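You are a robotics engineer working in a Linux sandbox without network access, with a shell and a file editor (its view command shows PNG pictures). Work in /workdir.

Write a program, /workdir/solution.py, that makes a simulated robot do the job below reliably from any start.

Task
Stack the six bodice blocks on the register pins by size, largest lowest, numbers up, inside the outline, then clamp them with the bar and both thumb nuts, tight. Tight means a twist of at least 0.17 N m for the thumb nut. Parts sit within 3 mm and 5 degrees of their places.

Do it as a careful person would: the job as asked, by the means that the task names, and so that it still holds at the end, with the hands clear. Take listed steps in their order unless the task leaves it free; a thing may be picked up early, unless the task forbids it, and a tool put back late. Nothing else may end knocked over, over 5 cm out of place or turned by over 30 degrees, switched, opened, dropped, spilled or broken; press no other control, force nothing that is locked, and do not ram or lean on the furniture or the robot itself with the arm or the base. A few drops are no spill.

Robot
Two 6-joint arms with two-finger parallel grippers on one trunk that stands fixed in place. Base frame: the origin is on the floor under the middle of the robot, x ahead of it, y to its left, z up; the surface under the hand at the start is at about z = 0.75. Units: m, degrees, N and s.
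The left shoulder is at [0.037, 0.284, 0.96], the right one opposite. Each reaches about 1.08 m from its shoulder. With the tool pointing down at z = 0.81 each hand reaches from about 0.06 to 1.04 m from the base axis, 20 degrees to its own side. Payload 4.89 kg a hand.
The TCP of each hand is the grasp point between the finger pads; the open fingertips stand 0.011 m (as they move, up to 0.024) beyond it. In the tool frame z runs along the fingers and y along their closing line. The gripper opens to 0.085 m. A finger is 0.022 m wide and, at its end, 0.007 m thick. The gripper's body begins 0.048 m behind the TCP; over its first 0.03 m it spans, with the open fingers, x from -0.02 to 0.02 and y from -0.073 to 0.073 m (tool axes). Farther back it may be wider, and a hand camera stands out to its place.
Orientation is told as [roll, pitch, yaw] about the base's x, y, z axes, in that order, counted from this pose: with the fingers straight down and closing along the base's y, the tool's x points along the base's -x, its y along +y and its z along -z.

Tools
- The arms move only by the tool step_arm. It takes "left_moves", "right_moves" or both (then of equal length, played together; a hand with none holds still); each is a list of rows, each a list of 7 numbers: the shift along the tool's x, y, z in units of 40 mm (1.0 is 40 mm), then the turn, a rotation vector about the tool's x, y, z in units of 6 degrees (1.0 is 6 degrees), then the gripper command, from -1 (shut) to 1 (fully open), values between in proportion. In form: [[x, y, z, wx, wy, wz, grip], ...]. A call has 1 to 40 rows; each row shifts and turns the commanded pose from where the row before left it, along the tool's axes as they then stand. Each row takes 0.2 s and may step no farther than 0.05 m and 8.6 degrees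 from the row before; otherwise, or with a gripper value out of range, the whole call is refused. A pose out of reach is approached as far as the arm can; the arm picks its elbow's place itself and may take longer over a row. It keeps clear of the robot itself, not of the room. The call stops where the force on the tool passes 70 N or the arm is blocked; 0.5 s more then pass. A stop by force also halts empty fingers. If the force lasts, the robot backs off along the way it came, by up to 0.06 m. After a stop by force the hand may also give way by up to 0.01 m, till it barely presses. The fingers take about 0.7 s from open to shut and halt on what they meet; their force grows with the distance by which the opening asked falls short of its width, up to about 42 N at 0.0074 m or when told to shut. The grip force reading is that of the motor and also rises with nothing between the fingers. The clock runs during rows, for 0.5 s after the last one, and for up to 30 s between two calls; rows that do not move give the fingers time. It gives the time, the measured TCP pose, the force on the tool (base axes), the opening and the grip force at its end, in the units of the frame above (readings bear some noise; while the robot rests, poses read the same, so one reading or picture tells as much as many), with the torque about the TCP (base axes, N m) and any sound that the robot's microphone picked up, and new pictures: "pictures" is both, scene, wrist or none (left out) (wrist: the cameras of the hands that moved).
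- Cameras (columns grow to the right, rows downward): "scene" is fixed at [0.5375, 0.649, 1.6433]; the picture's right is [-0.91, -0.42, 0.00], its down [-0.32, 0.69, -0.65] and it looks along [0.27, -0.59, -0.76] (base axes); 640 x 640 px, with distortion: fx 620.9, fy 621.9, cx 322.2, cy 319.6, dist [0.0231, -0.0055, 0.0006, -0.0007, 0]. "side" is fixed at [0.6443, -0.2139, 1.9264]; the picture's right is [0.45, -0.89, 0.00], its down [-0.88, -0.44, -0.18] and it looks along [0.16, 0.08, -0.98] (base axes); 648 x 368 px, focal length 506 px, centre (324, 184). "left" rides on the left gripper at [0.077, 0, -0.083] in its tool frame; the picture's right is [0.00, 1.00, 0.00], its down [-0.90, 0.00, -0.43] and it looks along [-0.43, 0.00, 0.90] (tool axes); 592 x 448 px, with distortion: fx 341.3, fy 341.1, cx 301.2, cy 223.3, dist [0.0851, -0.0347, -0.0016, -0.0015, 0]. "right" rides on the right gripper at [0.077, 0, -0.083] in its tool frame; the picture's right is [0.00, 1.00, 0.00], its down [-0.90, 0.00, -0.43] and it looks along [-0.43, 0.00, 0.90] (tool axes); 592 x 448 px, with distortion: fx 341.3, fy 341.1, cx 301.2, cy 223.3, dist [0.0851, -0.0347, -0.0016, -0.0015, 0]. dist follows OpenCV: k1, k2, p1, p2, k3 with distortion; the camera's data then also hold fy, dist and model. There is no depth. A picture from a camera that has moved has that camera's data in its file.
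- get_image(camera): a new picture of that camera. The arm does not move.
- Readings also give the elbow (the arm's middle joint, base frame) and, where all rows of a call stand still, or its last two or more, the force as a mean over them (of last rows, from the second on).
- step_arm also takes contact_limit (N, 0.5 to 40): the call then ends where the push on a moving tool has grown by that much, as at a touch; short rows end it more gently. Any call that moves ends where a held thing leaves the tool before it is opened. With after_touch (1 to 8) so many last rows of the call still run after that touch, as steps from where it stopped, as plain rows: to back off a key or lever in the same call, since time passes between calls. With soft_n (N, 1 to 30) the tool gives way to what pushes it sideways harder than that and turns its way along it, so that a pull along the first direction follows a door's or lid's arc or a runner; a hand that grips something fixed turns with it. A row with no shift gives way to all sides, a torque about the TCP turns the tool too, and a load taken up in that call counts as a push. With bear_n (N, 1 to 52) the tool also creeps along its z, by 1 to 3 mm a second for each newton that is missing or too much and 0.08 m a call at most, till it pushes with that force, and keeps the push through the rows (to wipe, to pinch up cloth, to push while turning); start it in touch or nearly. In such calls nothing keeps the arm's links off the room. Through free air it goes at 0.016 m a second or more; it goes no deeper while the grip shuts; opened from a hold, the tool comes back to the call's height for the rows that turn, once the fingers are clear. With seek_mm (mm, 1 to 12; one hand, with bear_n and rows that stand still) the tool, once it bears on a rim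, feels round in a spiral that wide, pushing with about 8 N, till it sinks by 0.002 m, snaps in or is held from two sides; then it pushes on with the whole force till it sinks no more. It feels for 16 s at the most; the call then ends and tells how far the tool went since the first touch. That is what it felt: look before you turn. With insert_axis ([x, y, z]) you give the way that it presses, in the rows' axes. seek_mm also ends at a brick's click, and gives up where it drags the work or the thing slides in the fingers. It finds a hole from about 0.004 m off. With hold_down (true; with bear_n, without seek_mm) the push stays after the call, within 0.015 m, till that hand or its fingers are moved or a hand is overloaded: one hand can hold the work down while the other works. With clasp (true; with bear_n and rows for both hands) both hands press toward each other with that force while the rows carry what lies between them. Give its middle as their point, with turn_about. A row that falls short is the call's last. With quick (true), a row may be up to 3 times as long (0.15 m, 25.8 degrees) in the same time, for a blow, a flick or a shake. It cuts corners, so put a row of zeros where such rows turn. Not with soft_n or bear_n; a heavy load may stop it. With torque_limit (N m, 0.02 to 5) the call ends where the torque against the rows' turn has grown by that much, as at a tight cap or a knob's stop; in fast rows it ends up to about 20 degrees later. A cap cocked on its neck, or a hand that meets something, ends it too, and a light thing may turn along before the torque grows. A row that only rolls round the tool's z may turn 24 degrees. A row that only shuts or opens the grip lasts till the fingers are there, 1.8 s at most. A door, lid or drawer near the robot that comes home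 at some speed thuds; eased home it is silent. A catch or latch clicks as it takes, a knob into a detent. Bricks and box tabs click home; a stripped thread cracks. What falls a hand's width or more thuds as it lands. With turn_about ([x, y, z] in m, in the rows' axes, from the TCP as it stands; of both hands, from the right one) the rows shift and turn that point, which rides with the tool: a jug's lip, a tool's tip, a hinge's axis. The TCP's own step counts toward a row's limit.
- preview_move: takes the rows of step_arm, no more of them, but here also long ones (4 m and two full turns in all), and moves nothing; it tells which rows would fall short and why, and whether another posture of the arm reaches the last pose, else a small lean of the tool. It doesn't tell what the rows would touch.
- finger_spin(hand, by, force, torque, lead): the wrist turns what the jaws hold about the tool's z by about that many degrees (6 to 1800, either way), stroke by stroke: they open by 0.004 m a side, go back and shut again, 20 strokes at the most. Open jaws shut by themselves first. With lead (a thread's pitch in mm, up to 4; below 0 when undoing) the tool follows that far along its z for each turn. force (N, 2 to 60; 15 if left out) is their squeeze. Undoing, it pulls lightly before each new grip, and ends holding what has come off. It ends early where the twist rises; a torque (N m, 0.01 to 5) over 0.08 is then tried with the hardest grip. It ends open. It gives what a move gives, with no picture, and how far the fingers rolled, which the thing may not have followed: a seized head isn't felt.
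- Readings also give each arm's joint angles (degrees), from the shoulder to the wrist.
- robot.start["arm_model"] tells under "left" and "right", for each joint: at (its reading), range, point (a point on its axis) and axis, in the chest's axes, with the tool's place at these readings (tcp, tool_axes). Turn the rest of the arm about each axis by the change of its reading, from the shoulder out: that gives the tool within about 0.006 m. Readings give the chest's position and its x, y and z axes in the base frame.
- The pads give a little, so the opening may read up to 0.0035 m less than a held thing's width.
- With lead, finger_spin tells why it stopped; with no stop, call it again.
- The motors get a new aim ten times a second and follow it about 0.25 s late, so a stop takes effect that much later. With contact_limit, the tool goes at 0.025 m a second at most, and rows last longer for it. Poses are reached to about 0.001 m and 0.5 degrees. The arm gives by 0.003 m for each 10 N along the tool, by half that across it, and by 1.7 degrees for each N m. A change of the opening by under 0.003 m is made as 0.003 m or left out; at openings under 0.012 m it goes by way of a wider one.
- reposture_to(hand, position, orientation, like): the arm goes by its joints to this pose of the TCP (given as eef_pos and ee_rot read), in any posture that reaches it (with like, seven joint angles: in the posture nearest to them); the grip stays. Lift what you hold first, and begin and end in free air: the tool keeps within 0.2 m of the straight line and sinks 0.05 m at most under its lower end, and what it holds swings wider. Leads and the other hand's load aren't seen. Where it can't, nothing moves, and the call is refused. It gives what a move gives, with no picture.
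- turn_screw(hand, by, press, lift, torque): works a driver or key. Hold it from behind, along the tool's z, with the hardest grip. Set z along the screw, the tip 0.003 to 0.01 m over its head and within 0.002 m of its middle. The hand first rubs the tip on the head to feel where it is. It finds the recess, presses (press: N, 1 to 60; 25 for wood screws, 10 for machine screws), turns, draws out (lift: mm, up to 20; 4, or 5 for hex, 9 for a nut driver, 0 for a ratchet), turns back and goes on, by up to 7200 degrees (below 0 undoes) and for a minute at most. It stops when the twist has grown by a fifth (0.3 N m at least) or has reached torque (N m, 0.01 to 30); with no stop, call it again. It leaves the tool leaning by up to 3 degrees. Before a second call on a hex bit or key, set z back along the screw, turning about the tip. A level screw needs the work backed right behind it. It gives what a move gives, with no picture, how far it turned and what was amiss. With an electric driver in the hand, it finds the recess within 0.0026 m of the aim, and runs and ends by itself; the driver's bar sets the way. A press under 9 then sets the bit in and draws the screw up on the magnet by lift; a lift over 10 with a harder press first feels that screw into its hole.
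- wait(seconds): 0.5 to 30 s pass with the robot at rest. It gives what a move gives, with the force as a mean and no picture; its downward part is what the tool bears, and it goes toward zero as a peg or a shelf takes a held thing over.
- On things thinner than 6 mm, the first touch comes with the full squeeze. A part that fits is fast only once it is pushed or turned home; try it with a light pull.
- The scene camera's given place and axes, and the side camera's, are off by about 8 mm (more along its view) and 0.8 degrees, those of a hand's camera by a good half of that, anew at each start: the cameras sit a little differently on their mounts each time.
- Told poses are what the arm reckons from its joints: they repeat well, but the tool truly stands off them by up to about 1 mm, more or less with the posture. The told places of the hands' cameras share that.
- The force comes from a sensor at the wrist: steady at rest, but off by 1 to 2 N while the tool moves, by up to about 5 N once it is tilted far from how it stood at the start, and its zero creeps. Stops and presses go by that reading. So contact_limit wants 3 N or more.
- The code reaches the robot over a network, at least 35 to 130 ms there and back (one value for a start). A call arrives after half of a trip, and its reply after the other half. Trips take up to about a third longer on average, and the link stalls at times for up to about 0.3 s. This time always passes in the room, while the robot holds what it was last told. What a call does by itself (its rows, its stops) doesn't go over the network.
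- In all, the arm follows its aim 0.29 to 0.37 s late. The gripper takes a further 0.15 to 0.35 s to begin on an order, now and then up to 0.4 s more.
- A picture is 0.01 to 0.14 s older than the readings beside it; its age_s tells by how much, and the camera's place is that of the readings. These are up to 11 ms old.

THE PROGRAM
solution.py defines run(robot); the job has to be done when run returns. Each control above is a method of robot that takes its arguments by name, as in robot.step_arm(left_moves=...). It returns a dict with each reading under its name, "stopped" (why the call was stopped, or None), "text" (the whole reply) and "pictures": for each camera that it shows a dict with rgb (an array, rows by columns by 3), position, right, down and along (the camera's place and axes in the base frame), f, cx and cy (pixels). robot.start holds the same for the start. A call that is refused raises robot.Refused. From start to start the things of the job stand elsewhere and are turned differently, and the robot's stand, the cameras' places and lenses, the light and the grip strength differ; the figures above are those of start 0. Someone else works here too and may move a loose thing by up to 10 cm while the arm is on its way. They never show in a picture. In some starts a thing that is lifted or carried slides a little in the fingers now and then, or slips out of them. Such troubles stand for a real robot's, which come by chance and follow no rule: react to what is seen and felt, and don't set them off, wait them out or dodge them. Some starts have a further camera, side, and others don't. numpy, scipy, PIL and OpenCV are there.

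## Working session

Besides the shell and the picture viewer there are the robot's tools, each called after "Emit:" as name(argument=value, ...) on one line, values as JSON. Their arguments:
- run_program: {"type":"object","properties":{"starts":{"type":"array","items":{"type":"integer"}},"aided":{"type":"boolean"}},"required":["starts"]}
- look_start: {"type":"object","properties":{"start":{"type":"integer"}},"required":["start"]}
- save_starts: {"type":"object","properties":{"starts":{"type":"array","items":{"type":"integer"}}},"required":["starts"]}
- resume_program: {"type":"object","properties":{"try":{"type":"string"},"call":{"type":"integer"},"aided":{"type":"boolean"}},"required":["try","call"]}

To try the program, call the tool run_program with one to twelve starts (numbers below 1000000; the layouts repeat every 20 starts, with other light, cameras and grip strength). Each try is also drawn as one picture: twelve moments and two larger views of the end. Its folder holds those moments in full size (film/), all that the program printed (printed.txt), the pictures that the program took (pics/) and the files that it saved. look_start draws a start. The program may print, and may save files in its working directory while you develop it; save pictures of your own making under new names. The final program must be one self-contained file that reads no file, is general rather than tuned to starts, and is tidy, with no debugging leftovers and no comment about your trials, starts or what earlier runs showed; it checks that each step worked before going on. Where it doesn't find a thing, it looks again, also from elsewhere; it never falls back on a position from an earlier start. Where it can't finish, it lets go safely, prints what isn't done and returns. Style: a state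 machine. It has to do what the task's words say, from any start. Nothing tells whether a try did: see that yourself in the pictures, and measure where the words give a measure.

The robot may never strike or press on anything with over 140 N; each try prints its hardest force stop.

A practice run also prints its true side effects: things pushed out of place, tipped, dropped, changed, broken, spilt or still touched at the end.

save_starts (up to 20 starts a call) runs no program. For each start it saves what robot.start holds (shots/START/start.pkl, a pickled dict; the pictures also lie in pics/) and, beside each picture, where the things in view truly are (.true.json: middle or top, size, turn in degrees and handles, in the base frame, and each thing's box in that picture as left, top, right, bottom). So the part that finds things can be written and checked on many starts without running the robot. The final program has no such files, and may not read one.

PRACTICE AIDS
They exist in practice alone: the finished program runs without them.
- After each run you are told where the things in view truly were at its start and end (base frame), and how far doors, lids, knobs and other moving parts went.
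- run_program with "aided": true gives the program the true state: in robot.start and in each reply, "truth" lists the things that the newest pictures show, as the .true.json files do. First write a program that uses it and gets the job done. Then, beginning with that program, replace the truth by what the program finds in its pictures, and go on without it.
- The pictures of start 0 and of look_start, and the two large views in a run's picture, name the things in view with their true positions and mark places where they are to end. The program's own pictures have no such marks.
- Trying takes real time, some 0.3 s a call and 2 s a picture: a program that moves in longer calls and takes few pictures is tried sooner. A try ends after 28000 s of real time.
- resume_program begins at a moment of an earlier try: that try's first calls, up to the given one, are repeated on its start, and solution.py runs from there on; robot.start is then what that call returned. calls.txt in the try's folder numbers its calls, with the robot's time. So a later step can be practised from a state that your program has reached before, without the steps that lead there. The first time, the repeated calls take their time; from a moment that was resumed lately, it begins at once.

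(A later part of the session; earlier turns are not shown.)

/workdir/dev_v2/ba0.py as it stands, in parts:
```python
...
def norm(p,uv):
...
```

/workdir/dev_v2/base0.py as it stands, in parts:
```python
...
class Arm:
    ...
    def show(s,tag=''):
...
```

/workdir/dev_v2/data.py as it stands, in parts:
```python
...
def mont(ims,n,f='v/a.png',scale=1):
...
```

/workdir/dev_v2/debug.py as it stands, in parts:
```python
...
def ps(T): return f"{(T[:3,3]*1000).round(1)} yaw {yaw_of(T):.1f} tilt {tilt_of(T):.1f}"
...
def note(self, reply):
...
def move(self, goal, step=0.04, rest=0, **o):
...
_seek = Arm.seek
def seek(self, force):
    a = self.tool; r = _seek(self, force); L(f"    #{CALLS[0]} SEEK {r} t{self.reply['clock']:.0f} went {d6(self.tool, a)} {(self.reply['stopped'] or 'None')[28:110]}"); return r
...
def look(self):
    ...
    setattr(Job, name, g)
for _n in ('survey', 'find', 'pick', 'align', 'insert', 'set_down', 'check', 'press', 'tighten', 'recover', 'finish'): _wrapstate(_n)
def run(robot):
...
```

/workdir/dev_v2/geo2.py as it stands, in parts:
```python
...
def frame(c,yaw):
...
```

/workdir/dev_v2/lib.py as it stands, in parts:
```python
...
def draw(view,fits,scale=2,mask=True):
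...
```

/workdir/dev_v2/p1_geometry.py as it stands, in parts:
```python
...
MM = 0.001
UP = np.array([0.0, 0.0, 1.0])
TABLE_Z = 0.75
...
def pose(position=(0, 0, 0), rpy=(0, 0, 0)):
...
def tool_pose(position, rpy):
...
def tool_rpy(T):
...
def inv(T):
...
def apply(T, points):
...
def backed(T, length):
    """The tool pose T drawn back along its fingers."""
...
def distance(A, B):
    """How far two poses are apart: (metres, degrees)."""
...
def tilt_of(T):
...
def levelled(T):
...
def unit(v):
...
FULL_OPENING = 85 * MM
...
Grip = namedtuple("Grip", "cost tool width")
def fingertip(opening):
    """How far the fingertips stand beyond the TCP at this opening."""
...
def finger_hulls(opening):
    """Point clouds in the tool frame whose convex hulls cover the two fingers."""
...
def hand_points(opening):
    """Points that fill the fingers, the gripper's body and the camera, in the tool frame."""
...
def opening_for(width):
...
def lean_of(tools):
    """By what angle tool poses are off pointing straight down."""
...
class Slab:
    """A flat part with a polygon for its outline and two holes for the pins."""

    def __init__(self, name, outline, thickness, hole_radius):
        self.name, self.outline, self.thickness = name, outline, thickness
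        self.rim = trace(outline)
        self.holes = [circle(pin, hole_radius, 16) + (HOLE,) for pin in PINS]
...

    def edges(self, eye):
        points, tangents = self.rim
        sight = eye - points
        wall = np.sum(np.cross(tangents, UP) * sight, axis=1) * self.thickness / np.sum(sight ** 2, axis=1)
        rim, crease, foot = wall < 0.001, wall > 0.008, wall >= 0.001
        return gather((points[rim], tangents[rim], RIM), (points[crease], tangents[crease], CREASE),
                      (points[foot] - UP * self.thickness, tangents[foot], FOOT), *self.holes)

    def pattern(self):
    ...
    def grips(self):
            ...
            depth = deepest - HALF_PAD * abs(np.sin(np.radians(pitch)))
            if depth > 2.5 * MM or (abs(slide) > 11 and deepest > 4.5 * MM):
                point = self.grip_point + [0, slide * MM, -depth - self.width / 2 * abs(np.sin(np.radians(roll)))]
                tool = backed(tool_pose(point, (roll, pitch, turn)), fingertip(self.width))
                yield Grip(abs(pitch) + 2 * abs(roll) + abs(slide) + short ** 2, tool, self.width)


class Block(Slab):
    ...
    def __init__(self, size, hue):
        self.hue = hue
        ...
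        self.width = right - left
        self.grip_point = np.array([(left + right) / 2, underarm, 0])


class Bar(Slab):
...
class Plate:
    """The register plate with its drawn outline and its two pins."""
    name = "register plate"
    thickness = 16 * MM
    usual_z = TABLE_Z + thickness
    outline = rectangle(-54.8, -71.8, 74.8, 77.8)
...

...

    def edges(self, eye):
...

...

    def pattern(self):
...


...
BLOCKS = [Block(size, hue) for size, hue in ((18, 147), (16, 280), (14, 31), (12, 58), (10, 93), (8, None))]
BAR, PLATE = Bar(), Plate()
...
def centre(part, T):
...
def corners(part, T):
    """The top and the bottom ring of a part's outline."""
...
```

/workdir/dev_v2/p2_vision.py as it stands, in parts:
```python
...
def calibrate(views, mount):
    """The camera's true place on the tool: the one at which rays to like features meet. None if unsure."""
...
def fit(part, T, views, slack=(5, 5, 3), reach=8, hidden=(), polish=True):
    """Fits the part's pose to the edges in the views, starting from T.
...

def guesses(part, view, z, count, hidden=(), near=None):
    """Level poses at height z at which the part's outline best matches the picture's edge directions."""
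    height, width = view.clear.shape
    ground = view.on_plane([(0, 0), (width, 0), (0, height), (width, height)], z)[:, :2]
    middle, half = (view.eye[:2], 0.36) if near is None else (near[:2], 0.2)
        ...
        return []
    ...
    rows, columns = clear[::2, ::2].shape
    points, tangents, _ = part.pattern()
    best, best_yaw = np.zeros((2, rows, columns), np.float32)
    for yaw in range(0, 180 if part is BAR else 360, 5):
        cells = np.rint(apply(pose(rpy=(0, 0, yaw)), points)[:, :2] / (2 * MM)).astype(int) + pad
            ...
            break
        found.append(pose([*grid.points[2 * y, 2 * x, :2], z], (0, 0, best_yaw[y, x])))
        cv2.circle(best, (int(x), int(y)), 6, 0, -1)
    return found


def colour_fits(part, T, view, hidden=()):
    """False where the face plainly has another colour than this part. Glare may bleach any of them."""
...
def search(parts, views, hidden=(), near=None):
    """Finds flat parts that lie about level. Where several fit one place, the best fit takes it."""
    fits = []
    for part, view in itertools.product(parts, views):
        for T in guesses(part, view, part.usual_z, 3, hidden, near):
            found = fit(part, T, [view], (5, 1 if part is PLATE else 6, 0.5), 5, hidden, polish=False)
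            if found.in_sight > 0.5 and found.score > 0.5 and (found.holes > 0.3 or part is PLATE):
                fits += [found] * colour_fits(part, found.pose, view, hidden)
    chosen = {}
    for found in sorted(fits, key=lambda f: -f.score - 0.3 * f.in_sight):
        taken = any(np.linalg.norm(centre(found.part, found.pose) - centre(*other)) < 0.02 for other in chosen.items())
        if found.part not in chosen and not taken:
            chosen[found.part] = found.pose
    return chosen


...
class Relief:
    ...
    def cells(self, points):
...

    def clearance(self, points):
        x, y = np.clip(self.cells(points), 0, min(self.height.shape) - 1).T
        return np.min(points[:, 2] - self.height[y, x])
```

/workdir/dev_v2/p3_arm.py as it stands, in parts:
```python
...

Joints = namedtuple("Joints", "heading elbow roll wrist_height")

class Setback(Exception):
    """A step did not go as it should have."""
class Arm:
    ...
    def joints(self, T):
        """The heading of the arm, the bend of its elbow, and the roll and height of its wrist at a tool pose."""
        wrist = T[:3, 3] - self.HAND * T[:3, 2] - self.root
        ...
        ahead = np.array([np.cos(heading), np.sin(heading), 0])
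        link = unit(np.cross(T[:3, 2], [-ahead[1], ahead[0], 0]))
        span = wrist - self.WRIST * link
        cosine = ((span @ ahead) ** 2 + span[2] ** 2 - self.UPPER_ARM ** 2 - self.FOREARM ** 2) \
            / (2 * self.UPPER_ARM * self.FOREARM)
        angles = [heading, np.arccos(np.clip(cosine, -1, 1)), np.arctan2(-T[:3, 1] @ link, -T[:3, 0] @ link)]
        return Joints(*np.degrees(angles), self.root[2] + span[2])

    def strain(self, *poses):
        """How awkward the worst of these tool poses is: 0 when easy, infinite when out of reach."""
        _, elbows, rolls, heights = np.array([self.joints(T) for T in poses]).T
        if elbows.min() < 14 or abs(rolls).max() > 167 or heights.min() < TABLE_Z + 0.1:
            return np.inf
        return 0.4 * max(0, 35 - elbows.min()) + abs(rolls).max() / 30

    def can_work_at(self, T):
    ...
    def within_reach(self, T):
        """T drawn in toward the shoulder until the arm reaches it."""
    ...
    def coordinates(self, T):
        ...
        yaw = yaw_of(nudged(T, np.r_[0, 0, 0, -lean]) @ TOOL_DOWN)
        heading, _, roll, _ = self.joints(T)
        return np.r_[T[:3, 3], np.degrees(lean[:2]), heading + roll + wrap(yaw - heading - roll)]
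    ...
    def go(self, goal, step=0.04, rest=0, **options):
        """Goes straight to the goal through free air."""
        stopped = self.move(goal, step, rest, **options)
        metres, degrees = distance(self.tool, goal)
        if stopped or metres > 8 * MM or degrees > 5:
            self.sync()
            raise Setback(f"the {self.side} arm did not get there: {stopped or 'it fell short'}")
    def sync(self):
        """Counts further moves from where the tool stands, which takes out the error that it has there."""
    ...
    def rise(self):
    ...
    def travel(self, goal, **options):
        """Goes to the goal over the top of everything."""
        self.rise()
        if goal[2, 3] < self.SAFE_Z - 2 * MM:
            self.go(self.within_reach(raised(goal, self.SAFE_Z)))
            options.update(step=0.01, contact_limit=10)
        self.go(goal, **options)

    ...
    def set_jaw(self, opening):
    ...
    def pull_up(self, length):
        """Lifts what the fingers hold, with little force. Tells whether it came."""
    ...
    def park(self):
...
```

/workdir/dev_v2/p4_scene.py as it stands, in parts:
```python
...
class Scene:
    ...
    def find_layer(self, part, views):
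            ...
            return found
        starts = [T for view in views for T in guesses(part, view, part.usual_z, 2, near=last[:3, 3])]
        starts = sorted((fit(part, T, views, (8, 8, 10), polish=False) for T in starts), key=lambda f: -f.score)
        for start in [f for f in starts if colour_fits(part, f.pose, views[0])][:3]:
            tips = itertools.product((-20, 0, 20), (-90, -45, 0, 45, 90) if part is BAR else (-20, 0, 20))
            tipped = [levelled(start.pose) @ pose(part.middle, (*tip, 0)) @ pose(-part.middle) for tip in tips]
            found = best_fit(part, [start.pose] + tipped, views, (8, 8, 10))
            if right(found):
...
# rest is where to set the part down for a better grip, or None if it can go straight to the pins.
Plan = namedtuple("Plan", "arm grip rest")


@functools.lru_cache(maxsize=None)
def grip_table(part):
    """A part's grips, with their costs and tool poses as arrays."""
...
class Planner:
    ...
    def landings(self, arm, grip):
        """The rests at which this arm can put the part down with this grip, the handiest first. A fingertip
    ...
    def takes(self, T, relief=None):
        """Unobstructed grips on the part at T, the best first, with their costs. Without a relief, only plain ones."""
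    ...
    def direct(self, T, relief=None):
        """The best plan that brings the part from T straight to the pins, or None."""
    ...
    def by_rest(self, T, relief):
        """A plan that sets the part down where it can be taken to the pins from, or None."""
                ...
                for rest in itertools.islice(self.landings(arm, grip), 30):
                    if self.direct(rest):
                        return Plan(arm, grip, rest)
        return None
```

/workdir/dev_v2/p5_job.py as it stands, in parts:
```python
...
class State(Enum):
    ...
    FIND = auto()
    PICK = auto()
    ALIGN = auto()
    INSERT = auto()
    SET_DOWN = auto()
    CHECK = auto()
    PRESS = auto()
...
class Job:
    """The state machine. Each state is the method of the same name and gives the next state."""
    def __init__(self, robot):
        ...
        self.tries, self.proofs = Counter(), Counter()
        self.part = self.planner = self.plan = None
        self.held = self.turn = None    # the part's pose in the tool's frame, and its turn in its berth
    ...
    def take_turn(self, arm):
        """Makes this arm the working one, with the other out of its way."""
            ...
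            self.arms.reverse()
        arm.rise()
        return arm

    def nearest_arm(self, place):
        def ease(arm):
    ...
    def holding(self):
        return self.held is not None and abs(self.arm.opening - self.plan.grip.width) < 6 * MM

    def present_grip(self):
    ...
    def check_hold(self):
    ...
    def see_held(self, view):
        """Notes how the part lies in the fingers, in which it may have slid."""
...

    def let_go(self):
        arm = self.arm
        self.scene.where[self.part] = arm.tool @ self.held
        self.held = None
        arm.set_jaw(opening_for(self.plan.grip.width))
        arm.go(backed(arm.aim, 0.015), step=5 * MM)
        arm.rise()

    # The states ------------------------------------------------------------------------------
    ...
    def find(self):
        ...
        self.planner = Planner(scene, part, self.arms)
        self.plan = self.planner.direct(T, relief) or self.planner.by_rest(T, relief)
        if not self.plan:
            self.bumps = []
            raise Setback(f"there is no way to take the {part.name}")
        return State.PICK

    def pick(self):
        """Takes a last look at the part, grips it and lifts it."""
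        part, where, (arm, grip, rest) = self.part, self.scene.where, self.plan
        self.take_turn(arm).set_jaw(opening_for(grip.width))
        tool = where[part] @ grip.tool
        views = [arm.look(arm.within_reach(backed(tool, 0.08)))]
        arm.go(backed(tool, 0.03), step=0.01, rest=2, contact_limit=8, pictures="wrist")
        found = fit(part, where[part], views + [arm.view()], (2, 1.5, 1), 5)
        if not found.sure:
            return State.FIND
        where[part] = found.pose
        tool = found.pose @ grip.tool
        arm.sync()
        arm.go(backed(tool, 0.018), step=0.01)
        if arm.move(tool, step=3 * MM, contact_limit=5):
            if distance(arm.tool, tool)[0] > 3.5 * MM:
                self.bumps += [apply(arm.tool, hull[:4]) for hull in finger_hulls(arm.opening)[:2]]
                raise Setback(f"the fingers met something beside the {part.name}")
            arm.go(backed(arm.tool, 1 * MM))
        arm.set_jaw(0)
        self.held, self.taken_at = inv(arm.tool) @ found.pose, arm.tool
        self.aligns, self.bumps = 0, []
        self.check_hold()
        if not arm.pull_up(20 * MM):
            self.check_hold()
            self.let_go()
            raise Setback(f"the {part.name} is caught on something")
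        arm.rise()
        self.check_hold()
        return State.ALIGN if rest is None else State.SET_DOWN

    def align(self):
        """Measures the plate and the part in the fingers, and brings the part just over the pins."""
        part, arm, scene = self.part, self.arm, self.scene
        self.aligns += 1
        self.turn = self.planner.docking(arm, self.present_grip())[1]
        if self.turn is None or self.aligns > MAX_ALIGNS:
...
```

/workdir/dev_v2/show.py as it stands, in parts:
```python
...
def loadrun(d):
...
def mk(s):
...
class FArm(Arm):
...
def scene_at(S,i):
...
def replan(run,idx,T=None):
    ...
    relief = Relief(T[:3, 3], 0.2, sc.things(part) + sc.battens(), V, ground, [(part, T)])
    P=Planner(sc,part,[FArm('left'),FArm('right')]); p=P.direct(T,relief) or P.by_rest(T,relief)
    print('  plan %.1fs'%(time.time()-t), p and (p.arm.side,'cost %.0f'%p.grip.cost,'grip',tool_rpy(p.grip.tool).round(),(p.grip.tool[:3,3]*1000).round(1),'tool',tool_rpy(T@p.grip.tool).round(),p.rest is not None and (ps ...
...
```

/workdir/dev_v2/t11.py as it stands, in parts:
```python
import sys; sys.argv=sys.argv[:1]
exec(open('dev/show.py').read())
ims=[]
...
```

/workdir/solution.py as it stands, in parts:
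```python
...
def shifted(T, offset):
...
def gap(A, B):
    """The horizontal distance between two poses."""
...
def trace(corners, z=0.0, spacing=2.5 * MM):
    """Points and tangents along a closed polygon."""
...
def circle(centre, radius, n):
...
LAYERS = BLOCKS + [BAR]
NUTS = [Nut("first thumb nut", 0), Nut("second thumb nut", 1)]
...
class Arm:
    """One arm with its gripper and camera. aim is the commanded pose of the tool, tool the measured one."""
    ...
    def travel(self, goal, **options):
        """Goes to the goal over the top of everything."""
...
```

```bash
cd /workdir; python3 - <<'E'
import re
def sub(f, a, b, n=1):
    s=open(f).read(); assert s.count(a)>=1, (f,a); assert n!=1 or s.count(a)==1, (f,a,s.count(a)); open(f,'w').write(s.replace(a,b))
g='dev/p1_geometry.py'
sub(g,'''    """A flat part with a polygon for its outline and two holes for the pins."""

    def __init__''','''    """A flat part with a polygon for its outline and two holes for the pins."""
    sides = [np.eye(4)]     # the frames of the faces that can be told apart, each with its z outward

    def __init__''')
sub(g,'''    def edges(self, eye):
        points, tangents = self.rim
        sight = eye - points
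''','''    def edges(self, eye):
        if eye[2] < -self.thickness / 2:
            points, tangents, kinds = self.edges(eye * [1, 1, -1] - self.thickness * UP)
            return points * [1, 1, -1] - self.thickness * UP, -tangents, kinds
        points, tangents = self.rim
        sight = eye - points
''')
sub(g,'''            if depth > 2.5 * MM or (abs(slide) > 11 and deepest > 4.5 * MM):
                point = self.grip_point + [0, slide * MM, -depth - self.width / 2 * abs(np.sin(np.radians(roll)))]
                tool = backed(tool_pose(point, (roll, pitch, turn)), fingertip(self.width))
                yield Grip(abs(pitch) + 2 * abs(roll) + abs(slide) + short ** 2, tool, self.width)
''','''            if depth > 2.5 * MM or (abs(slide) > 11 and deepest > 4.5 * MM):
                point = self.grip_point + [0, slide * MM, -depth - self.width / 2 * abs(np.sin(np.radians(roll)))]
                tool = backed(tool_pose(point, (roll, pitch, turn)), fingertip(self.width))
                cost = abs(pitch) + 2 * abs(roll) + abs(slide) + short ** 2
                yield from (Grip(cost, side @ tool, self.width) for side in self.sides)
''')
sub(g,'''        self.grip_point = np.array([(left + right) / 2, underarm, 0])
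''','''        self.grip_point = np.array([(left + right) / 2, underarm, 0])
        self.sides = [np.eye(4), pose((left + right, 0, -self.thickness), (0, 180, 0))]
''')
sub(g,'''    name = "register plate"
''','''    name = "register plate"
    sides = [np.eye(4)]
''')

v='dev/p2_vision.py'
sub(v,'''def guesses(part, view, z, count, hidden=(), near=None):
    """Level poses at height z at which the part's outline best matches the picture's edge directions."""
    height, width = view.clear.shape
''','''def guesses(part, side, view, count, hidden=(), near=None):
    """Level poses with this side up at which the part's outline best matches the picture's edge directions."""
    z, (height, width) = part.usual_z, view.clear.shape
''')
sub(v,'''    points, tangents, _ = part.pattern()
''','''    points, tangents, _ = part.pattern()
    points, tangents = apply(side, points), tangents @ side[:3, :3].T
''')
sub(v,'''(0, 0, best_yaw[y, x])))
''','''(0, 0, best_yaw[y, x])) @ side)
''')
sub(v,'''    fits = []
    for part, view in itertools.product(parts, views):
        for T in guesses(part, view, part.usual_z, 3, hidden, near):
            found = fit(part, T, [view], (5, 1 if part is PLATE else 6, 0.5), 5, hidden, polish=False)
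            if found.in_sight > 0.5 and found.score > 0.5 and (found.holes > 0.3 or part is PLATE):
                fits += [found] * colour_fits(part, found.pose, view, hidden)
    chosen = {}
    for found in sorted(fits, key=lambda f: -f.score - 0.3 * f.in_sight):
        taken = any(np.linalg.norm(centre(found.part, found.pose) - centre(*other)) < 0.02 for other in chosen.items())
        if found.part not in chosen and not taken:
            chosen[found.part] = found.pose
    return chosen
''','''    def sightings(part, side, view):
        for T in guesses(part, side, view, 3, hidden, near):
            found = fit(part, T, [view], (5, 1 if part is PLATE else 6, 0.5), 5, hidden, polish=False)
            if found.in_sight > 0.5 and found.score > 0.5 and (found.holes > 0.3 or part is PLATE):
                if colour_fits(part, found.pose, view, hidden):
                    yield found

    chosen = {}
    for face in (0, 1):
        missing = [part for part in parts if part not in chosen and face < len(part.sides)]
        fits = [found for part in missing for view in views for found in sightings(part, part.sides[face], view)]
        for found in sorted(fits, key=lambda f: -f.score - 0.3 * f.in_sight):
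            place = centre(found.part, found.pose)
            if found.part not in chosen and all(np.linalg.norm(place - centre(*p)) > 0.02 for p in chosen.items()):
                chosen[found.part] = found.pose
    return chosen
''')

a='dev/p3_arm.py'
sub(a,'"heading elbow roll wrist_height"','"heading elbow bend roll wrist_height"')
sub(a,'''        """The heading of the arm, the bend of its elbow, and the roll and height of its wrist at a tool pose."""''',
'''        """The arm at a tool pose: its heading, the bend of its elbow, and the bend, roll and height of its wrist."""''')
sub(a,'''        link = unit(np.cross(T[:3, 2], [-ahead[1], ahead[0], 0]))
''','''        across = np.cross(UP, ahead)
        link = unit(np.cross(T[:3, 2], across))
''')
sub(a,'''        angles = [heading, np.arccos(np.clip(cosine, -1, 1)), np.arctan2(-T[:3, 1] @ link, -T[:3, 0] @ link)]
        return Joints(*np.degrees(angles), self.root[2] + span[2])
''','''        elbow, bend = np.arccos(np.clip([cosine, abs(T[:3, 2] @ across)], -1, 1))
        roll = np.arctan2(-T[:3, 1] @ link, -T[:3, 0] @ link)
        return Joints(*np.degrees([heading, elbow, bend, roll]), self.root[2] + span[2])
''')
sub(a,'''        _, elbows, rolls, heights = np.array([self.joints(T) for T in poses]).T
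        if elbows.min() < 14 or abs(rolls).max() > 167 or heights.min() < TABLE_Z + 0.1:
''','''        _, elbows, bends, rolls, heights = np.array([self.joints(T) for T in poses]).T
        if elbows.min() < 14 or bends.min() < 30 or abs(rolls).max() > 167 or heights.min() < TABLE_Z + 0.1:
''')
sub(a,"heading, _, roll, _ = self.joints(T)","heading, _, _, roll, _ = self.joints(T)")
sub(a,'''        stopped = self.move(goal, step, rest, **options)
        metres, degrees = distance(self.tool, goal)
        if stopped or metres > 8 * MM or degrees > 5:
''','''        leeway = 8 * MM + 0.015 * distance(self.aim, goal)[0]
        stopped = self.move(goal, step, rest, **options)
        metres, degrees = distance(self.tool, goal)
        if stopped or metres > leeway or degrees > 5:
''')
sub(a,'''        self.rise()
        if goal[2, 3] < self.SAFE_Z - 2 * MM:
''','''        self.rise()
        if distance(self.tool, self.aim)[0] > 3 * MM:
            self.sync()
        if goal[2, 3] < self.SAFE_Z - 2 * MM:
''')

s='dev/p4_scene.py'
sub(s,'''        starts = [T for view in views for T in guesses(part, view, part.usual_z, 2, near=last[:3, 3])]
        starts = sorted((fit(part, T, views, (8, 8, 10), polish=False) for T in starts), key=lambda f: -f.score)
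        for start in [f for f in starts if colour_fits(part, f.pose, views[0])][:3]:
            tips = itertools.product((-20, 0, 20), (-90, -45, 0, 45, 90) if part is BAR else (-20, 0, 20))
            tipped = [levelled(start.pose) @ pose(part.middle, (*tip, 0)) @ pose(-part.middle) for tip in tips]
''','''        starts = [T for side in part.sides for view in views for T in guesses(part, side, view, 2, near=last[:3, 3])]
        starts = sorted((fit(part, T, views, (8, 8, 10), polish=False) for T in starts), key=lambda f: -f.score)
        for start in [f for f in starts if colour_fits(part, f.pose, views[0])][:4]:
            tips = itertools.product((-20, 0, 20), (-90, -45, 0, 45, 90) if part is BAR else (-20, 0, 20))
            tipped = [start.pose @ pose(part.middle, (*tip, 0)) @ pose(-part.middle) for tip in tips]
''')
sub(s,'''                    if self.direct(rest):
                        return Plan(arm, grip, rest)
        return None
''','''                    if self.direct(rest):
                        return Plan(arm, grip, rest)
        return None

    def by_hand_over(self, T, relief):
        """A plan that takes a block which lies upside down so that it can be passed to the other hand, or None."""
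        for (_, grip), arm in itertools.product(self.takes(T, relief), self.arms):
            if arm.can_work_at(T @ grip.tool) and self.meeting(arm, grip):
                return Plan(arm, grip, None)
        return None

    def meeting(self, giver, grip):
        """Where the other arm can take a block out of this grip: (the block's pose, that arm's plan), or None."""
        def tips(grip):
            return apply(grip.tool, fingertip(grip.width) * UP)

        taker = next(arm for arm in self.arms if arm is not giver)
        poses = [pose(MEETING_PLACE, (-90 * taker.sign, 0, turn)) @ pose(rpy=(0, 0, spin))
                 for turn in (-45, 0, 45) for spin in range(0, 360, 30)]
        grips = sorted(grip_table(self.part)[0], key=lambda other: other.cost)
        grips = [other for other in grips if lean_of(other.tool) < 30 and abs(tips(other) - tips(grip))[1] > 29 * MM]
        for other in grips[:8]:
            strains = [giver.strain(T @ grip.tool) + taker.strain(T @ other.tool, backed(T @ other.tool, 0.08))
                       for T in poses]
            rest = next(self.landings(taker, other), None)
            if min(strains) < np.inf and rest is not None:
                return poses[np.argmin(strains)], Plan(taker, other, rest)
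        return None

    def plan(self, T, relief):
        if self.part in BLOCKS and tilt_of(T) > 90:
            return self.by_hand_over(T, relief)
        return self.direct(T, relief) or self.by_rest(T, relief)
''')
sub(s,'''Plan = namedtuple("Plan", "arm grip rest")
''','''Plan = namedtuple("Plan", "arm grip rest")
MEETING_PLACE = (0.62, 0, TABLE_Z + 0.22)
''')

j='dev/p5_job.py'
sub(j,'''    SET_DOWN = auto()
''','''    HAND_OVER = auto()
    SET_DOWN = auto()
''')
sub(j,"self.plan = self.planner.direct(T, relief) or self.planner.by_rest(T, relief)","self.plan = self.planner.plan(T, relief)")
old=open(j).read()
i0=old.index("    def pick(self):"); i1=old.index("    def align(self):")
new='''    def pick(self):
        """Takes the part and lifts it."""
        part, (arm, grip, rest) = self.part, self.plan
        self.take_turn(arm)
        self.held = self.grasp(arm, grip, (2, 1.5, 1))
        self.taken_at, self.aligns, self.bumps = arm.tool, 0, []
        if not arm.pull_up(20 * MM):
            self.check_hold()
            self.let_go()
            raise Setback(f"the {part.name} is caught on something")
        arm.rise()
        self.check_hold()
        return self.next_with_hold() if rest is None else State.SET_DOWN

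    def hand_over(self):
        """Passes a block that lay upside down to the other hand, which takes it from its numbered side."""
        giver, taker = self.arms
        self.see_held(giver.look(giver.aim))
        meeting = self.planner.meeting(giver, self.present_grip())
        if not meeting:
            return State.SET_DOWN
        T, plan = meeting
        self.see_held(giver.look(T @ inv(self.held)))
        self.scene.where[self.part] = giver.tool @ self.held
        try:
            held = self.grasp(taker, plan.grip, (5, 5, 5))
        except Setback:
            taker.withdraw(plan.grip.width, 0.06)
            taker.park()
            raise
        giver.withdraw(plan.grip.width, 0.06)
        self.held, self.plan, self.taken_at = held, plan, plan.rest @ plan.grip.tool
        self.take_turn(taker)
        return State.SET_DOWN

'''
open(j,'w').write(old[:i0]+new+old[i1:])
sub(j,'''    def let_go(self):
        arm = self.arm
        self.scene.where[self.part] = arm.tool @ self.held
        self.held = None
        arm.set_jaw(opening_for(self.plan.grip.width))
        arm.go(backed(arm.aim, 0.015), step=5 * MM)
        arm.rise()
''','''    def grasp(self, arm, grip, slack):
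        """Takes a last look at the part and shuts the fingers on it. Gives its pose in the tool's frame."""
        part, where = self.part, self.scene.where
        arm.set_jaw(opening_for(grip.width))
        tool = where[part] @ grip.tool
        views = [arm.look(arm.within_reach(backed(tool, 0.08)))]
        arm.go(backed(tool, 0.03), step=0.01, rest=2, contact_limit=8, pictures="wrist")
        found = fit(part, where[part], views + [arm.view()], slack, 5 if slack[0] < 5 else 16)
        if not found.sure:
            raise Setback(f"the {part.name} is not where it was")
        where[part] = found.pose
        tool = found.pose @ grip.tool
        arm.sync()
        arm.go(backed(tool, 0.018), step=0.01)
        if arm.move(tool, step=3 * MM, contact_limit=5):
            if distance(arm.tool, tool)[0] > 3.5 * MM:
                self.bumps += [apply(arm.tool, hull[:4]) for hull in finger_hulls(arm.opening)[:2]]
                raise Setback(f"the fingers met something beside the {part.name}")
            arm.go(backed(arm.tool, 1 * MM))
        arm.set_jaw(0)
        if not arm.holds(grip.width):
            raise Setback(f"the fingers missed the {part.name}")
        return inv(arm.tool) @ found.pose

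    def next_with_hold(self):
        return State.HAND_OVER if self.part in BLOCKS and lean_of(self.plan.grip.tool) > 90 else State.ALIGN

    def let_go(self):
        self.scene.where[self.part] = self.arm.tool @ self.held
        self.held = None
        self.arm.withdraw(self.plan.grip.width, 0.015)
        self.arm.rise()
''')
sub(j,"return self.held is not None and abs(self.arm.opening - self.plan.grip.width) < 6 * MM","return self.held is not None and self.arm.holds(self.plan.grip.width)")
sub(j,'''            arm.rise()
            return State.ALIGN
        if self.held is not None:
''','''            arm.rise()
            return self.next_with_hold()
        if self.held is not None:
''')
sub(j,'''            self.held = None
        arm.rise()
        return State.CHOOSE if''','''            self.held = None
        if arm.jaw == 0 and self.plan:
            arm.set_jaw(min(arm.opening + 10 * MM, FULL_OPENING))
        arm.rise()
        return State.CHOOSE if''')
sub(a,'''    def seek(self, force):''','''    def holds(self, width):
        return abs(self.opening - width) < 6 * MM

    def withdraw(self, width, length):
        """Lets go of something of this width and draws the fingers back."""
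        self.set_jaw(opening_for(width))
        self.go(backed(self.aim, length), step=5 * MM)

    def seek(self, force):''')
E
sed -i 's/        if arm.jaw == 0 and self.plan:/        if arm.jaw == 0:/' dev/p5_job.py
sed -i "s/'insert', 'set_down'/'insert', 'hand_over', 'set_down'/" dev/debug.py
sed -i "s/p=P.direct(T,relief) or P.by_rest(T,relief)/p=P.plan(T,relief)/" dev/show.py
cat > /tmp/t.py <<'E'
import sys; sys.argv=sys.argv[:1]; exec(open('dev/show.py').read())
sc,P,p,V,relief=replan('runs/025_start146',[61,62,63])
part=BLOCKS[3]; T=sc.where[part]
f=fit(part,T,V); print(f.support,f.holes,f.worst)
mont([draw(v,[(part,T)],2,False) for v in V],3,scale=0.5)
if p:
    M,q=P.meeting(p.arm,p.grip); print(ps(M),q.arm.side,q.grip.cost,tool_rpy(q.grip.tool).round(),q.grip.tool[:3,3].round(4),ps(q.rest))
    print(p.arm.joints(M@p.grip.tool),(M@p.grip.tool).round(2)); print(q.arm.joints(M@q.grip.tool),(M@q.grip.tool).round(2))
E
python3 /tmp/t.py
```

```text
runs/025_start146 block 12 True [860.5  36.3 767.7] yaw 120.0 tilt 172.8 0.8s
  plan 0.6s None
0.7505417246271816 0.7799370388412311 0.7331437812366701
```

View /workdir/v/a.png

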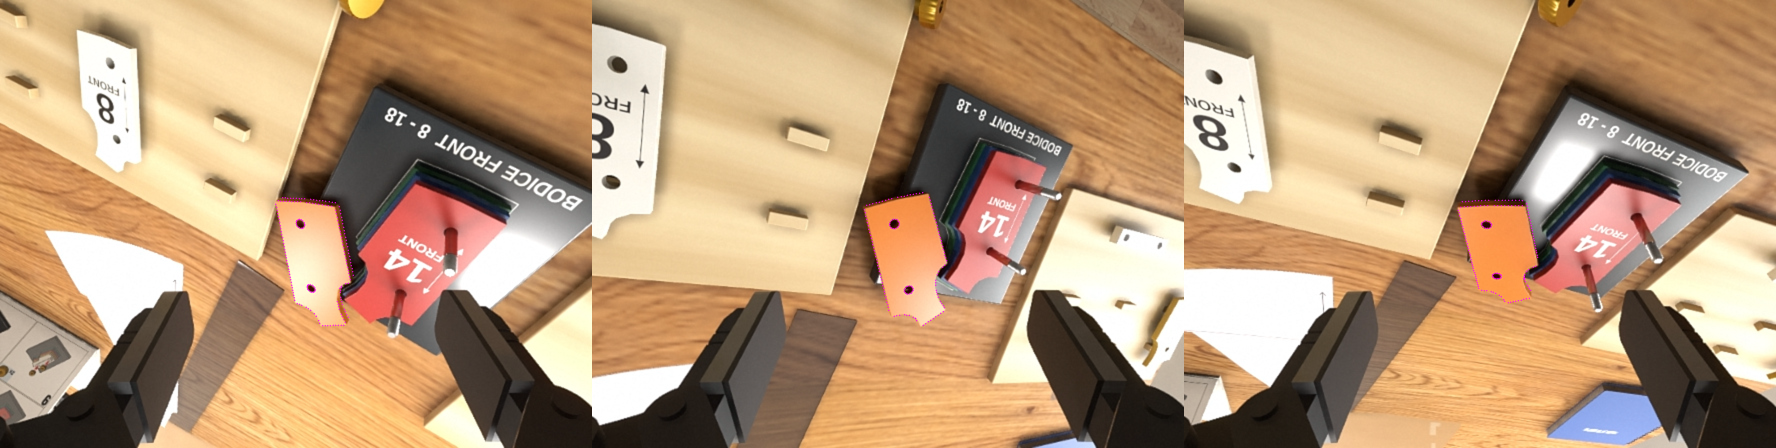

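```bash
cd /workdir; cat > /tmp/t.py <<'E'
import sys; sys.argv=sys.argv[:1]; exec(open('dev/show.py').read())
sc,P,p,V,relief=replan('runs/025_start146',[61,62,63])
part=BLOCKS[3]; T=sc.where[part]
grips,costs,tools=grip_table(part)
for extra in (14,10,8,6):
    room=np.vstack([hand_points(part.width+extra*MM),hand_points(part.width)])
    R=[(relief.clearance(apply(T@g.tool,room)),g) for g in grips if lean_of(T@g.tool)<56]
    R.sort(key=lambda r:-r[0])
    print(extra,len(R),sum(r[0]>0.0006 for r in R))
    for c,g in R[:4]: print('   %.1f'%(c*1000),g.cost,tool_rpy(part.sides[1]@g.tool).round(),(apply(part.sides[1]@g.tool,fingertip(g.width)*UP)*1000).round(1),tool_rpy(T@g.tool).round())
h=relief.height; im=cv2.applyColorMap(np.clip((h-0.75)/0.04*255,0,255).astype(np.uint8),cv2.COLORMAP_JET)
cv2.polylines(im,[relief.cells(corners(part,T)[1])],True,(255,255,255))
cv2.imwrite('v/a.png',cv2.resize(im[100:300,100:300][::-1],None,fx=3,fy=3,interpolation=cv2.INTER_NEAREST))
print((corners(part,T)[0]*1000).round()[[0,2,3,8,13]])
E
python3 /tmp/t.py
```

```text
runs/025_start146 block 12 True [860.5  36.3 767.7] yaw 120.0 tilt 172.8 0.8s
  plan 0.6s None
14 2830 0
   0.4 78 [ -0. -24.  90.] [  7.9 -22.4  -0.5] [  7. -28.  27.]
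   0.4 78 [  0.  24. -90.] [  7.9 -22.4  -0.5] [  -7.   28. -153.]
   -0.6 92 [  7. -24.  90.] [  7.9 -22.4  -3.6] [ 14. -28.  27.]
   -0.6 92 [ -7.  24. -90.] [  7.9 -22.4  -3.6] [ -14.   28. -153.]
10 2830 0
   -0.9 78 [ -0. -24.  90.] [  7.9 -22.4  -0.5] [  7. -28.  27.]
   -0.9 78 [  0.  24. -90.] [  7.9 -22.4  -0.5] [  -7.   28. -153.]
   -1.1 92 [  7. -24.  90.] [  7.9 -22.4  -3.6] [ 14. -28.  27.]
   -1.1 92 [ -7.  24. -90.] [  7.9 -22.4  -3.6] [ -14.   28. -153.]
8 2830 0
   -1.3 92 [  7. -24.  90.] [  7.9 -22.4  -3.6] [ 14. -28.  27.]
   -1.3 92 [ -7.  24. -90.] [  7.9 -22.4  -3.6] [ -14.   28. -153.]
   -1.3 78 [ -0. -24.  90.] [  7.9 -22.4  -0.5] [  7. -28.  27.]
   -1.3 78 [  0.  24. -90.] [  7.9 -22.4  -0.5] [  -7.   28. -153.]
6 2830 0
   -0.1 92 [  7. -24.  90.] [  7.9 -22.4  -3.6] [ 14. -28.  27.]
   -0.1 92 [ -7.  24. -90.] [  7.9 -22.4  -3.6] [ -14.   28. -153.]
   -0.2 88 [  7. -20.  90.] [  7.9 -22.4  -4.3] [ 14. -24.  27.]
   -0.2 88 [ -7.  20. -90.] [  7.9 -22.4  -4.3] [ -14.   24. -153.]
[[831.  -0. 763.]
 [810.  40. 768.]
 [857.  73. 772.]
 [895.  85. 774.]
 [908.  43. 769.]]
```

View /workdir/v/a.png

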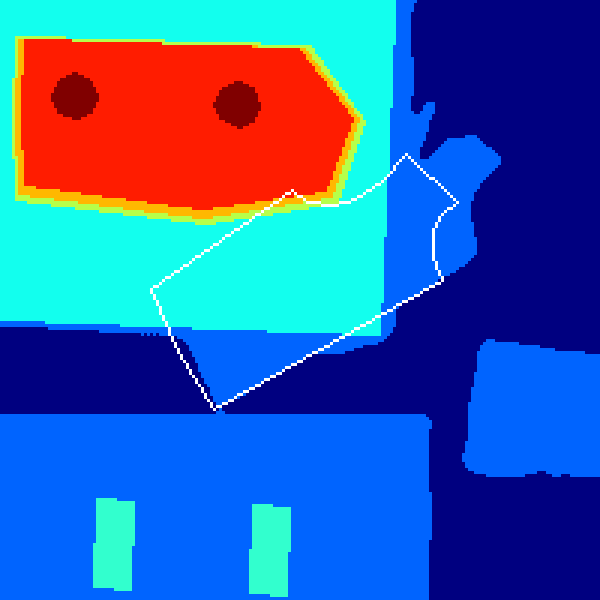

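```bash
cd /workdir; python3 - <<'E'
def sub(f, a, b, n=1):
    s=open(f).read(); assert s.count(a)>=1, (f,a); assert n!=1 or s.count(a)==1, (f,a,s.count(a)); open(f,'w').write(s.replace(a,b))
v='dev/p2_vision.py'
sub(v,'''    def clearance(self, points):
        x, y = np.clip(self.cells(points), 0, min(self.height.shape) - 1).T
        return np.min(points[:, 2] - self.height[y, x])
''','''    def headroom(self, points):
        x, y = np.clip(self.cells(points), 0, min(self.height.shape) - 1).T
        return points[:, 2] - self.height[y, x]

    def clearance(self, points):
        return self.headroom(points).min()
''')
s='dev/p4_scene.py'
sub(s,'''    def plan(self, T, relief):
''','''    def way_out(self, T, relief):
        """How to drag a part that is hemmed in into the open: (arm, the tool's pose on it, the shift), or None."""
        middle, outline = centre(self.part, T), trace(self.part.outline, self.part.middle[2])[0]
        rim = apply(T, outline)
        around = np.vstack([rim + margin * MM * unit((rim - middle) * [1, 1, 0]) for margin in (6, 12, 18)])

        def crowding(shift):
            blocked = sum(np.sum(relief.headroom(rim + share * shift) < 0) for share in (0.25, 0.5, 0.75, 1))
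            return 3 * blocked + np.sum(relief.headroom(around + shift) < 0)

        shift = min(circle(0, 30 * MM, 16)[0], key=crowding)
        tools = [backed(tool_pose(middle, (0, 0, turn)), fingertip(0)) for turn in range(0, 360, 30)]
        options = [(arm.strain(tool, shifted(tool, shift)), arm, tool) for arm in self.arms for tool in tools
                   if min(relief.clearance(apply(tool, hand_points(0)) + s) for s in (0, shift)) > 0]
        strain, arm, tool = min(options, key=lambda option: option[0], default=(np.inf, None, None))
        return (arm, tool, shift) if strain < np.inf else None

    def plan(self, T, relief):
''')
j='dev/p5_job.py'
sub(j,'''    PICK = auto()
''','''    DRAG = auto()
    PICK = auto()
''')
sub(j,'''        if not self.plan:
            self.bumps = []
            raise Setback(f"there is no way to take the {part.name}")
        return State.PICK
''','''        if self.plan:
            return State.PICK
        self.bumps, self.way_out = [], self.planner.way_out(T, relief)
        if not self.way_out:
            raise Setback(f"there is no way to take the {part.name}")
        return State.DRAG

    def drag(self):
        """Draws a part that the fingers cannot get round into the open, with shut fingertips on top of it."""
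        arm, tool, shift = self.way_out
        self.take_turn(arm).set_jaw(0)
        arm.travel(shifted(tool, 0.025 * UP))
        if arm.move(shifted(tool, -3 * MM * UP), step=3 * MM, contact_limit=4):
            arm.move(shifted(arm.aim, shift), step=3 * MM, bear_n=6)
            arm.sync()
        arm.rise()
        self.scene.where[self.part] = shifted(self.scene.where[self.part], shift)
        return State.FIND
''')
sub(j,"self.part = self.planner = self.plan = None","self.part = self.planner = self.plan = self.way_out = None")
E
sed -i "s/'find', 'pick'/'find', 'drag', 'pick'/" dev/debug.py
cat > dev/resume.py <<'E'
# usage: resume.py RUN shot_index [stop_after_part_name] : solution.py that goes on from that picture's knowledge
import sys,os; A=sys.argv[:]; sys.argv=sys.argv[:1]; exec(open('dev/show.py').read())
S=loadrun(A[1]); i=int(A[2]); sc=scene_at(S,i)
os.system('./build.sh')
mounts={s['side']:s['mount'].tolist() for s in S[:i+1]}
first=next(s for s in S if s['tag']=='find'); 
for s in S[i:]: mounts.setdefault(s['side'],s['mount'].tolist())
last={}
for s in S:
    if s['tag']!='survey': last.setdefault(s['side'],s['mount'].tolist())
for side in ('left','right'):
    if side not in last:
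        V=[mk(s) for s in S if s['tag']=='survey' and s['side']==side][:13]
        last[side]=calibrate(V,V[0].s['mount']).tolist()
code=f'''
_PARTS = {{p.name: p for p in [PLATE] + LAYERS + NUTS}}
_MOUNTS = {last!r}
def _init(self, robot, side):
    self.robot, self.side = robot, side
    self.sign = 1 if side == "left" else -1
    self.root = np.array({{'left': {FArm('left').root.tolist()}, 'right': {FArm('right').root.tolist()}}}[side])
    self.note(robot.start); self.aim, self.jaw = self.tool, self.opening; self.mount = np.array(_MOUNTS[side])
Arm.__init__ = _init
def _survey(self):
    sc = self.scene
    sc.where = {{_PARTS[n]: np.array(T) for n, T in { {p.name:T.tolist() for p,T in sc.where.items()} !r}.items()}}
    sc.homes = {{_PARTS[n]: np.array(T) for n, T in { {p.name:T.tolist() for p,T in sc.homes.items()} !r}.items()}}
    sc.placed = [_PARTS[n] for n in {[p.name for p in sc.placed]!r}]
    for nut in NUTS: self.proofs[nut] = int(nut in sc.placed)
    self.arms.sort(key=lambda a: gap(a.tool, pose(a.root + [0.42, 0.08 * a.sign, 0.1])), reverse=True)
    return State.CHOOSE
Job.survey = _survey
_choose = Job.choose
def choose(self):
    if _PARTS.get({(A[3] if len(A)>3 else '')!r}) in self.scene.placed: return State.END
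    return _choose(self)
Job.choose = choose
'''
open('solution.py','a').write(code)
E
python3 dev/resume.py runs/025_start146 61 "block 12"; python3 -m py_compile solution.py
cat > /tmp/t.py <<'E'
import sys; sys.argv=sys.argv[:1]; exec(open('dev/show.py').read())
sc,P,p,V,relief=replan('runs/025_start146',[61,62,63])
part=BLOCKS[3]; T=sc.where[part]
a,tool,shift=P.way_out(T,relief); print(a.side,tool_rpy(tool),tool[:3,3],shift)
T2=shifted(T,shift); t=time.time(); p=P.plan(T2,relief); print(time.time()-t,p and p.grip.cost)
if p:
    M,q=P.meeting(p.arm,p.grip); print(ps(M),q.arm.side,q.grip.cost,tool_rpy(q.grip.tool).round(),q.grip.tool[:3,3].round(4),ps(q.rest))
    print(p.arm.joints(M@p.grip.tool),(M@p.grip.tool).round(2)); print(q.arm.joints(M@q.grip.tool),(M@q.grip.tool).round(2))
E
python3 /tmp/t.py
```

```text
1721 solution.py
runs/025_start146 block 12 True [860.5  36.3 767.7] yaw 120.0 tilt 172.8 0.8s
  plan 0.6s None
left [  0.   0. -30.] [0.86460568 0.04727366 0.79589545] [-0.   -0.03  0.  ]
0.513678789138794 0
[620.   0. 970.] yaw 45.0 tilt 90.0 left 30 [ 0.  0. 90.] [ 0.0079 -0.0144  0.0115] [900.4 336.8 773. ] yaw -92.2 tilt 0.0
Joints(heading=np.float64(7.7406182473889675), elbow=np.float64(37.69037993657089), bend=np.float64(37.25938175261105), roll=np.float64(-29.999999999999986), wrist_height=np.float64(1.0522546267679216)) [[ 0.35  0.61 -0.71  0.63]
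 [ 0.35  0.61  0.71 -0.01]
 [ 0.87 -0.5   0.    0.95]
 [ 0.    0.    0.    1.  ]]
Joints(heading=np.float64(-13.414150032258789), elbow=np.float64(114.82491225273935), bend=np.float64(58.41415003225879), roll=np.float64(-150.00000000000003), wrist_height=np.float64(0.8788353888814548)) [[ 0.35 -0.61  0.71  0.62]
 [ 0.35 -0.61 -0.71  0.02]
 [ 0.87  0.5  -0.    0.98]
 [ 0.    0.    0.    1.  ]]
```

Emit:
resume_program(try="runs/025_start146", call=135)

```text
start 146: the program ran to its end; ended at 470 s after 76 calls; force stops 0; side effects: none; picture: runs/026_start146/film.png
truly, at the start (base frame, m): register plate middle [0.815, 0.093, 0.785], turned -92.0 degrees; bodice block middle [0.909, 0.329, 0.77], turned -92.0 degrees; bodice block middle [0.829, -0.05, 0.77], turned -92.0 degrees; bodice block middle [0.91, 0.241, 0.77], turned -88.0 degrees; bodice block middle [0.827, -0.234, 0.77], turned -91.0 degrees; bodice block middle [0.905, 0.426, 0.77], turned -87.0 degrees; bodice block middle [0.826, -0.138, 0.77], turned -87.0 degrees; clamp bar middle [0.803, 0.289, 0.771], turned 1.0 degrees; thumb nut middle [0.702, 0.006, 0.761], turned -158.0 degrees; thumb nut middle [0.723, -0.188, 0.766], turned 124.0 degrees; top rail middle [0.738, -0.425, 0.772], turned -90.0 degrees; nut parts board middle [0.798, -0.142, 0.758], turned -90.0 degrees
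truly, at the end (base frame, m): register plate middle [0.815, 0.093, 0.785], turned -92.0 degrees; bodice block middle [0.823, 0.093, 0.769], turned -92.0 degrees; bodice block middle [0.822, 0.093, 0.775], turned -92.0 degrees; bodice block middle [0.822, 0.094, 0.781], turned -92.0 degrees; bodice block middle [0.821, 0.095, 0.787], turned -92.0 degrees; bodice block middle [0.905, 0.426, 0.77], turned -87.0 degrees; bodice block middle [0.826, -0.138, 0.77], turned -87.0 degrees; clamp bar middle [0.803, 0.289, 0.771], turned 1.0 degrees; thumb nut middle [0.702, 0.006, 0.761], turned -158.0 degrees; thumb nut middle [0.723, -0.188, 0.766], turned 124.0 degrees; nut parts board middle [0.798, -0.142, 0.758], turned -90.0 degrees; bar parts board middle [0.877, 0.33, 0.758], turned -89.0 degrees; top rail middle [0.738, -0.425, 0.772], turned -90.0 degrees; end knob middle [0.738, -0.568, 0.769], turned -90.0 degrees; back pattern piece middle [1.119, -0.13, 0.751], its own corners [[0.966, -0.076, 0.75], [1.032, -0.257, 0.75], [1.335, -0.088, 0.753], [1.335, -0.063, 0.753]], 100% lying open; grading ruler middle [1.172, -0.029, 0.751], turned -98.0 degrees
Not done: the block 10 is not in place; the block 8 is not in place; the clamp bar is not in place; the first thumb nut is not in place; the second thumb nut is not in place; the first thumb nut is not tight; the second thumb nut is not tight
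```

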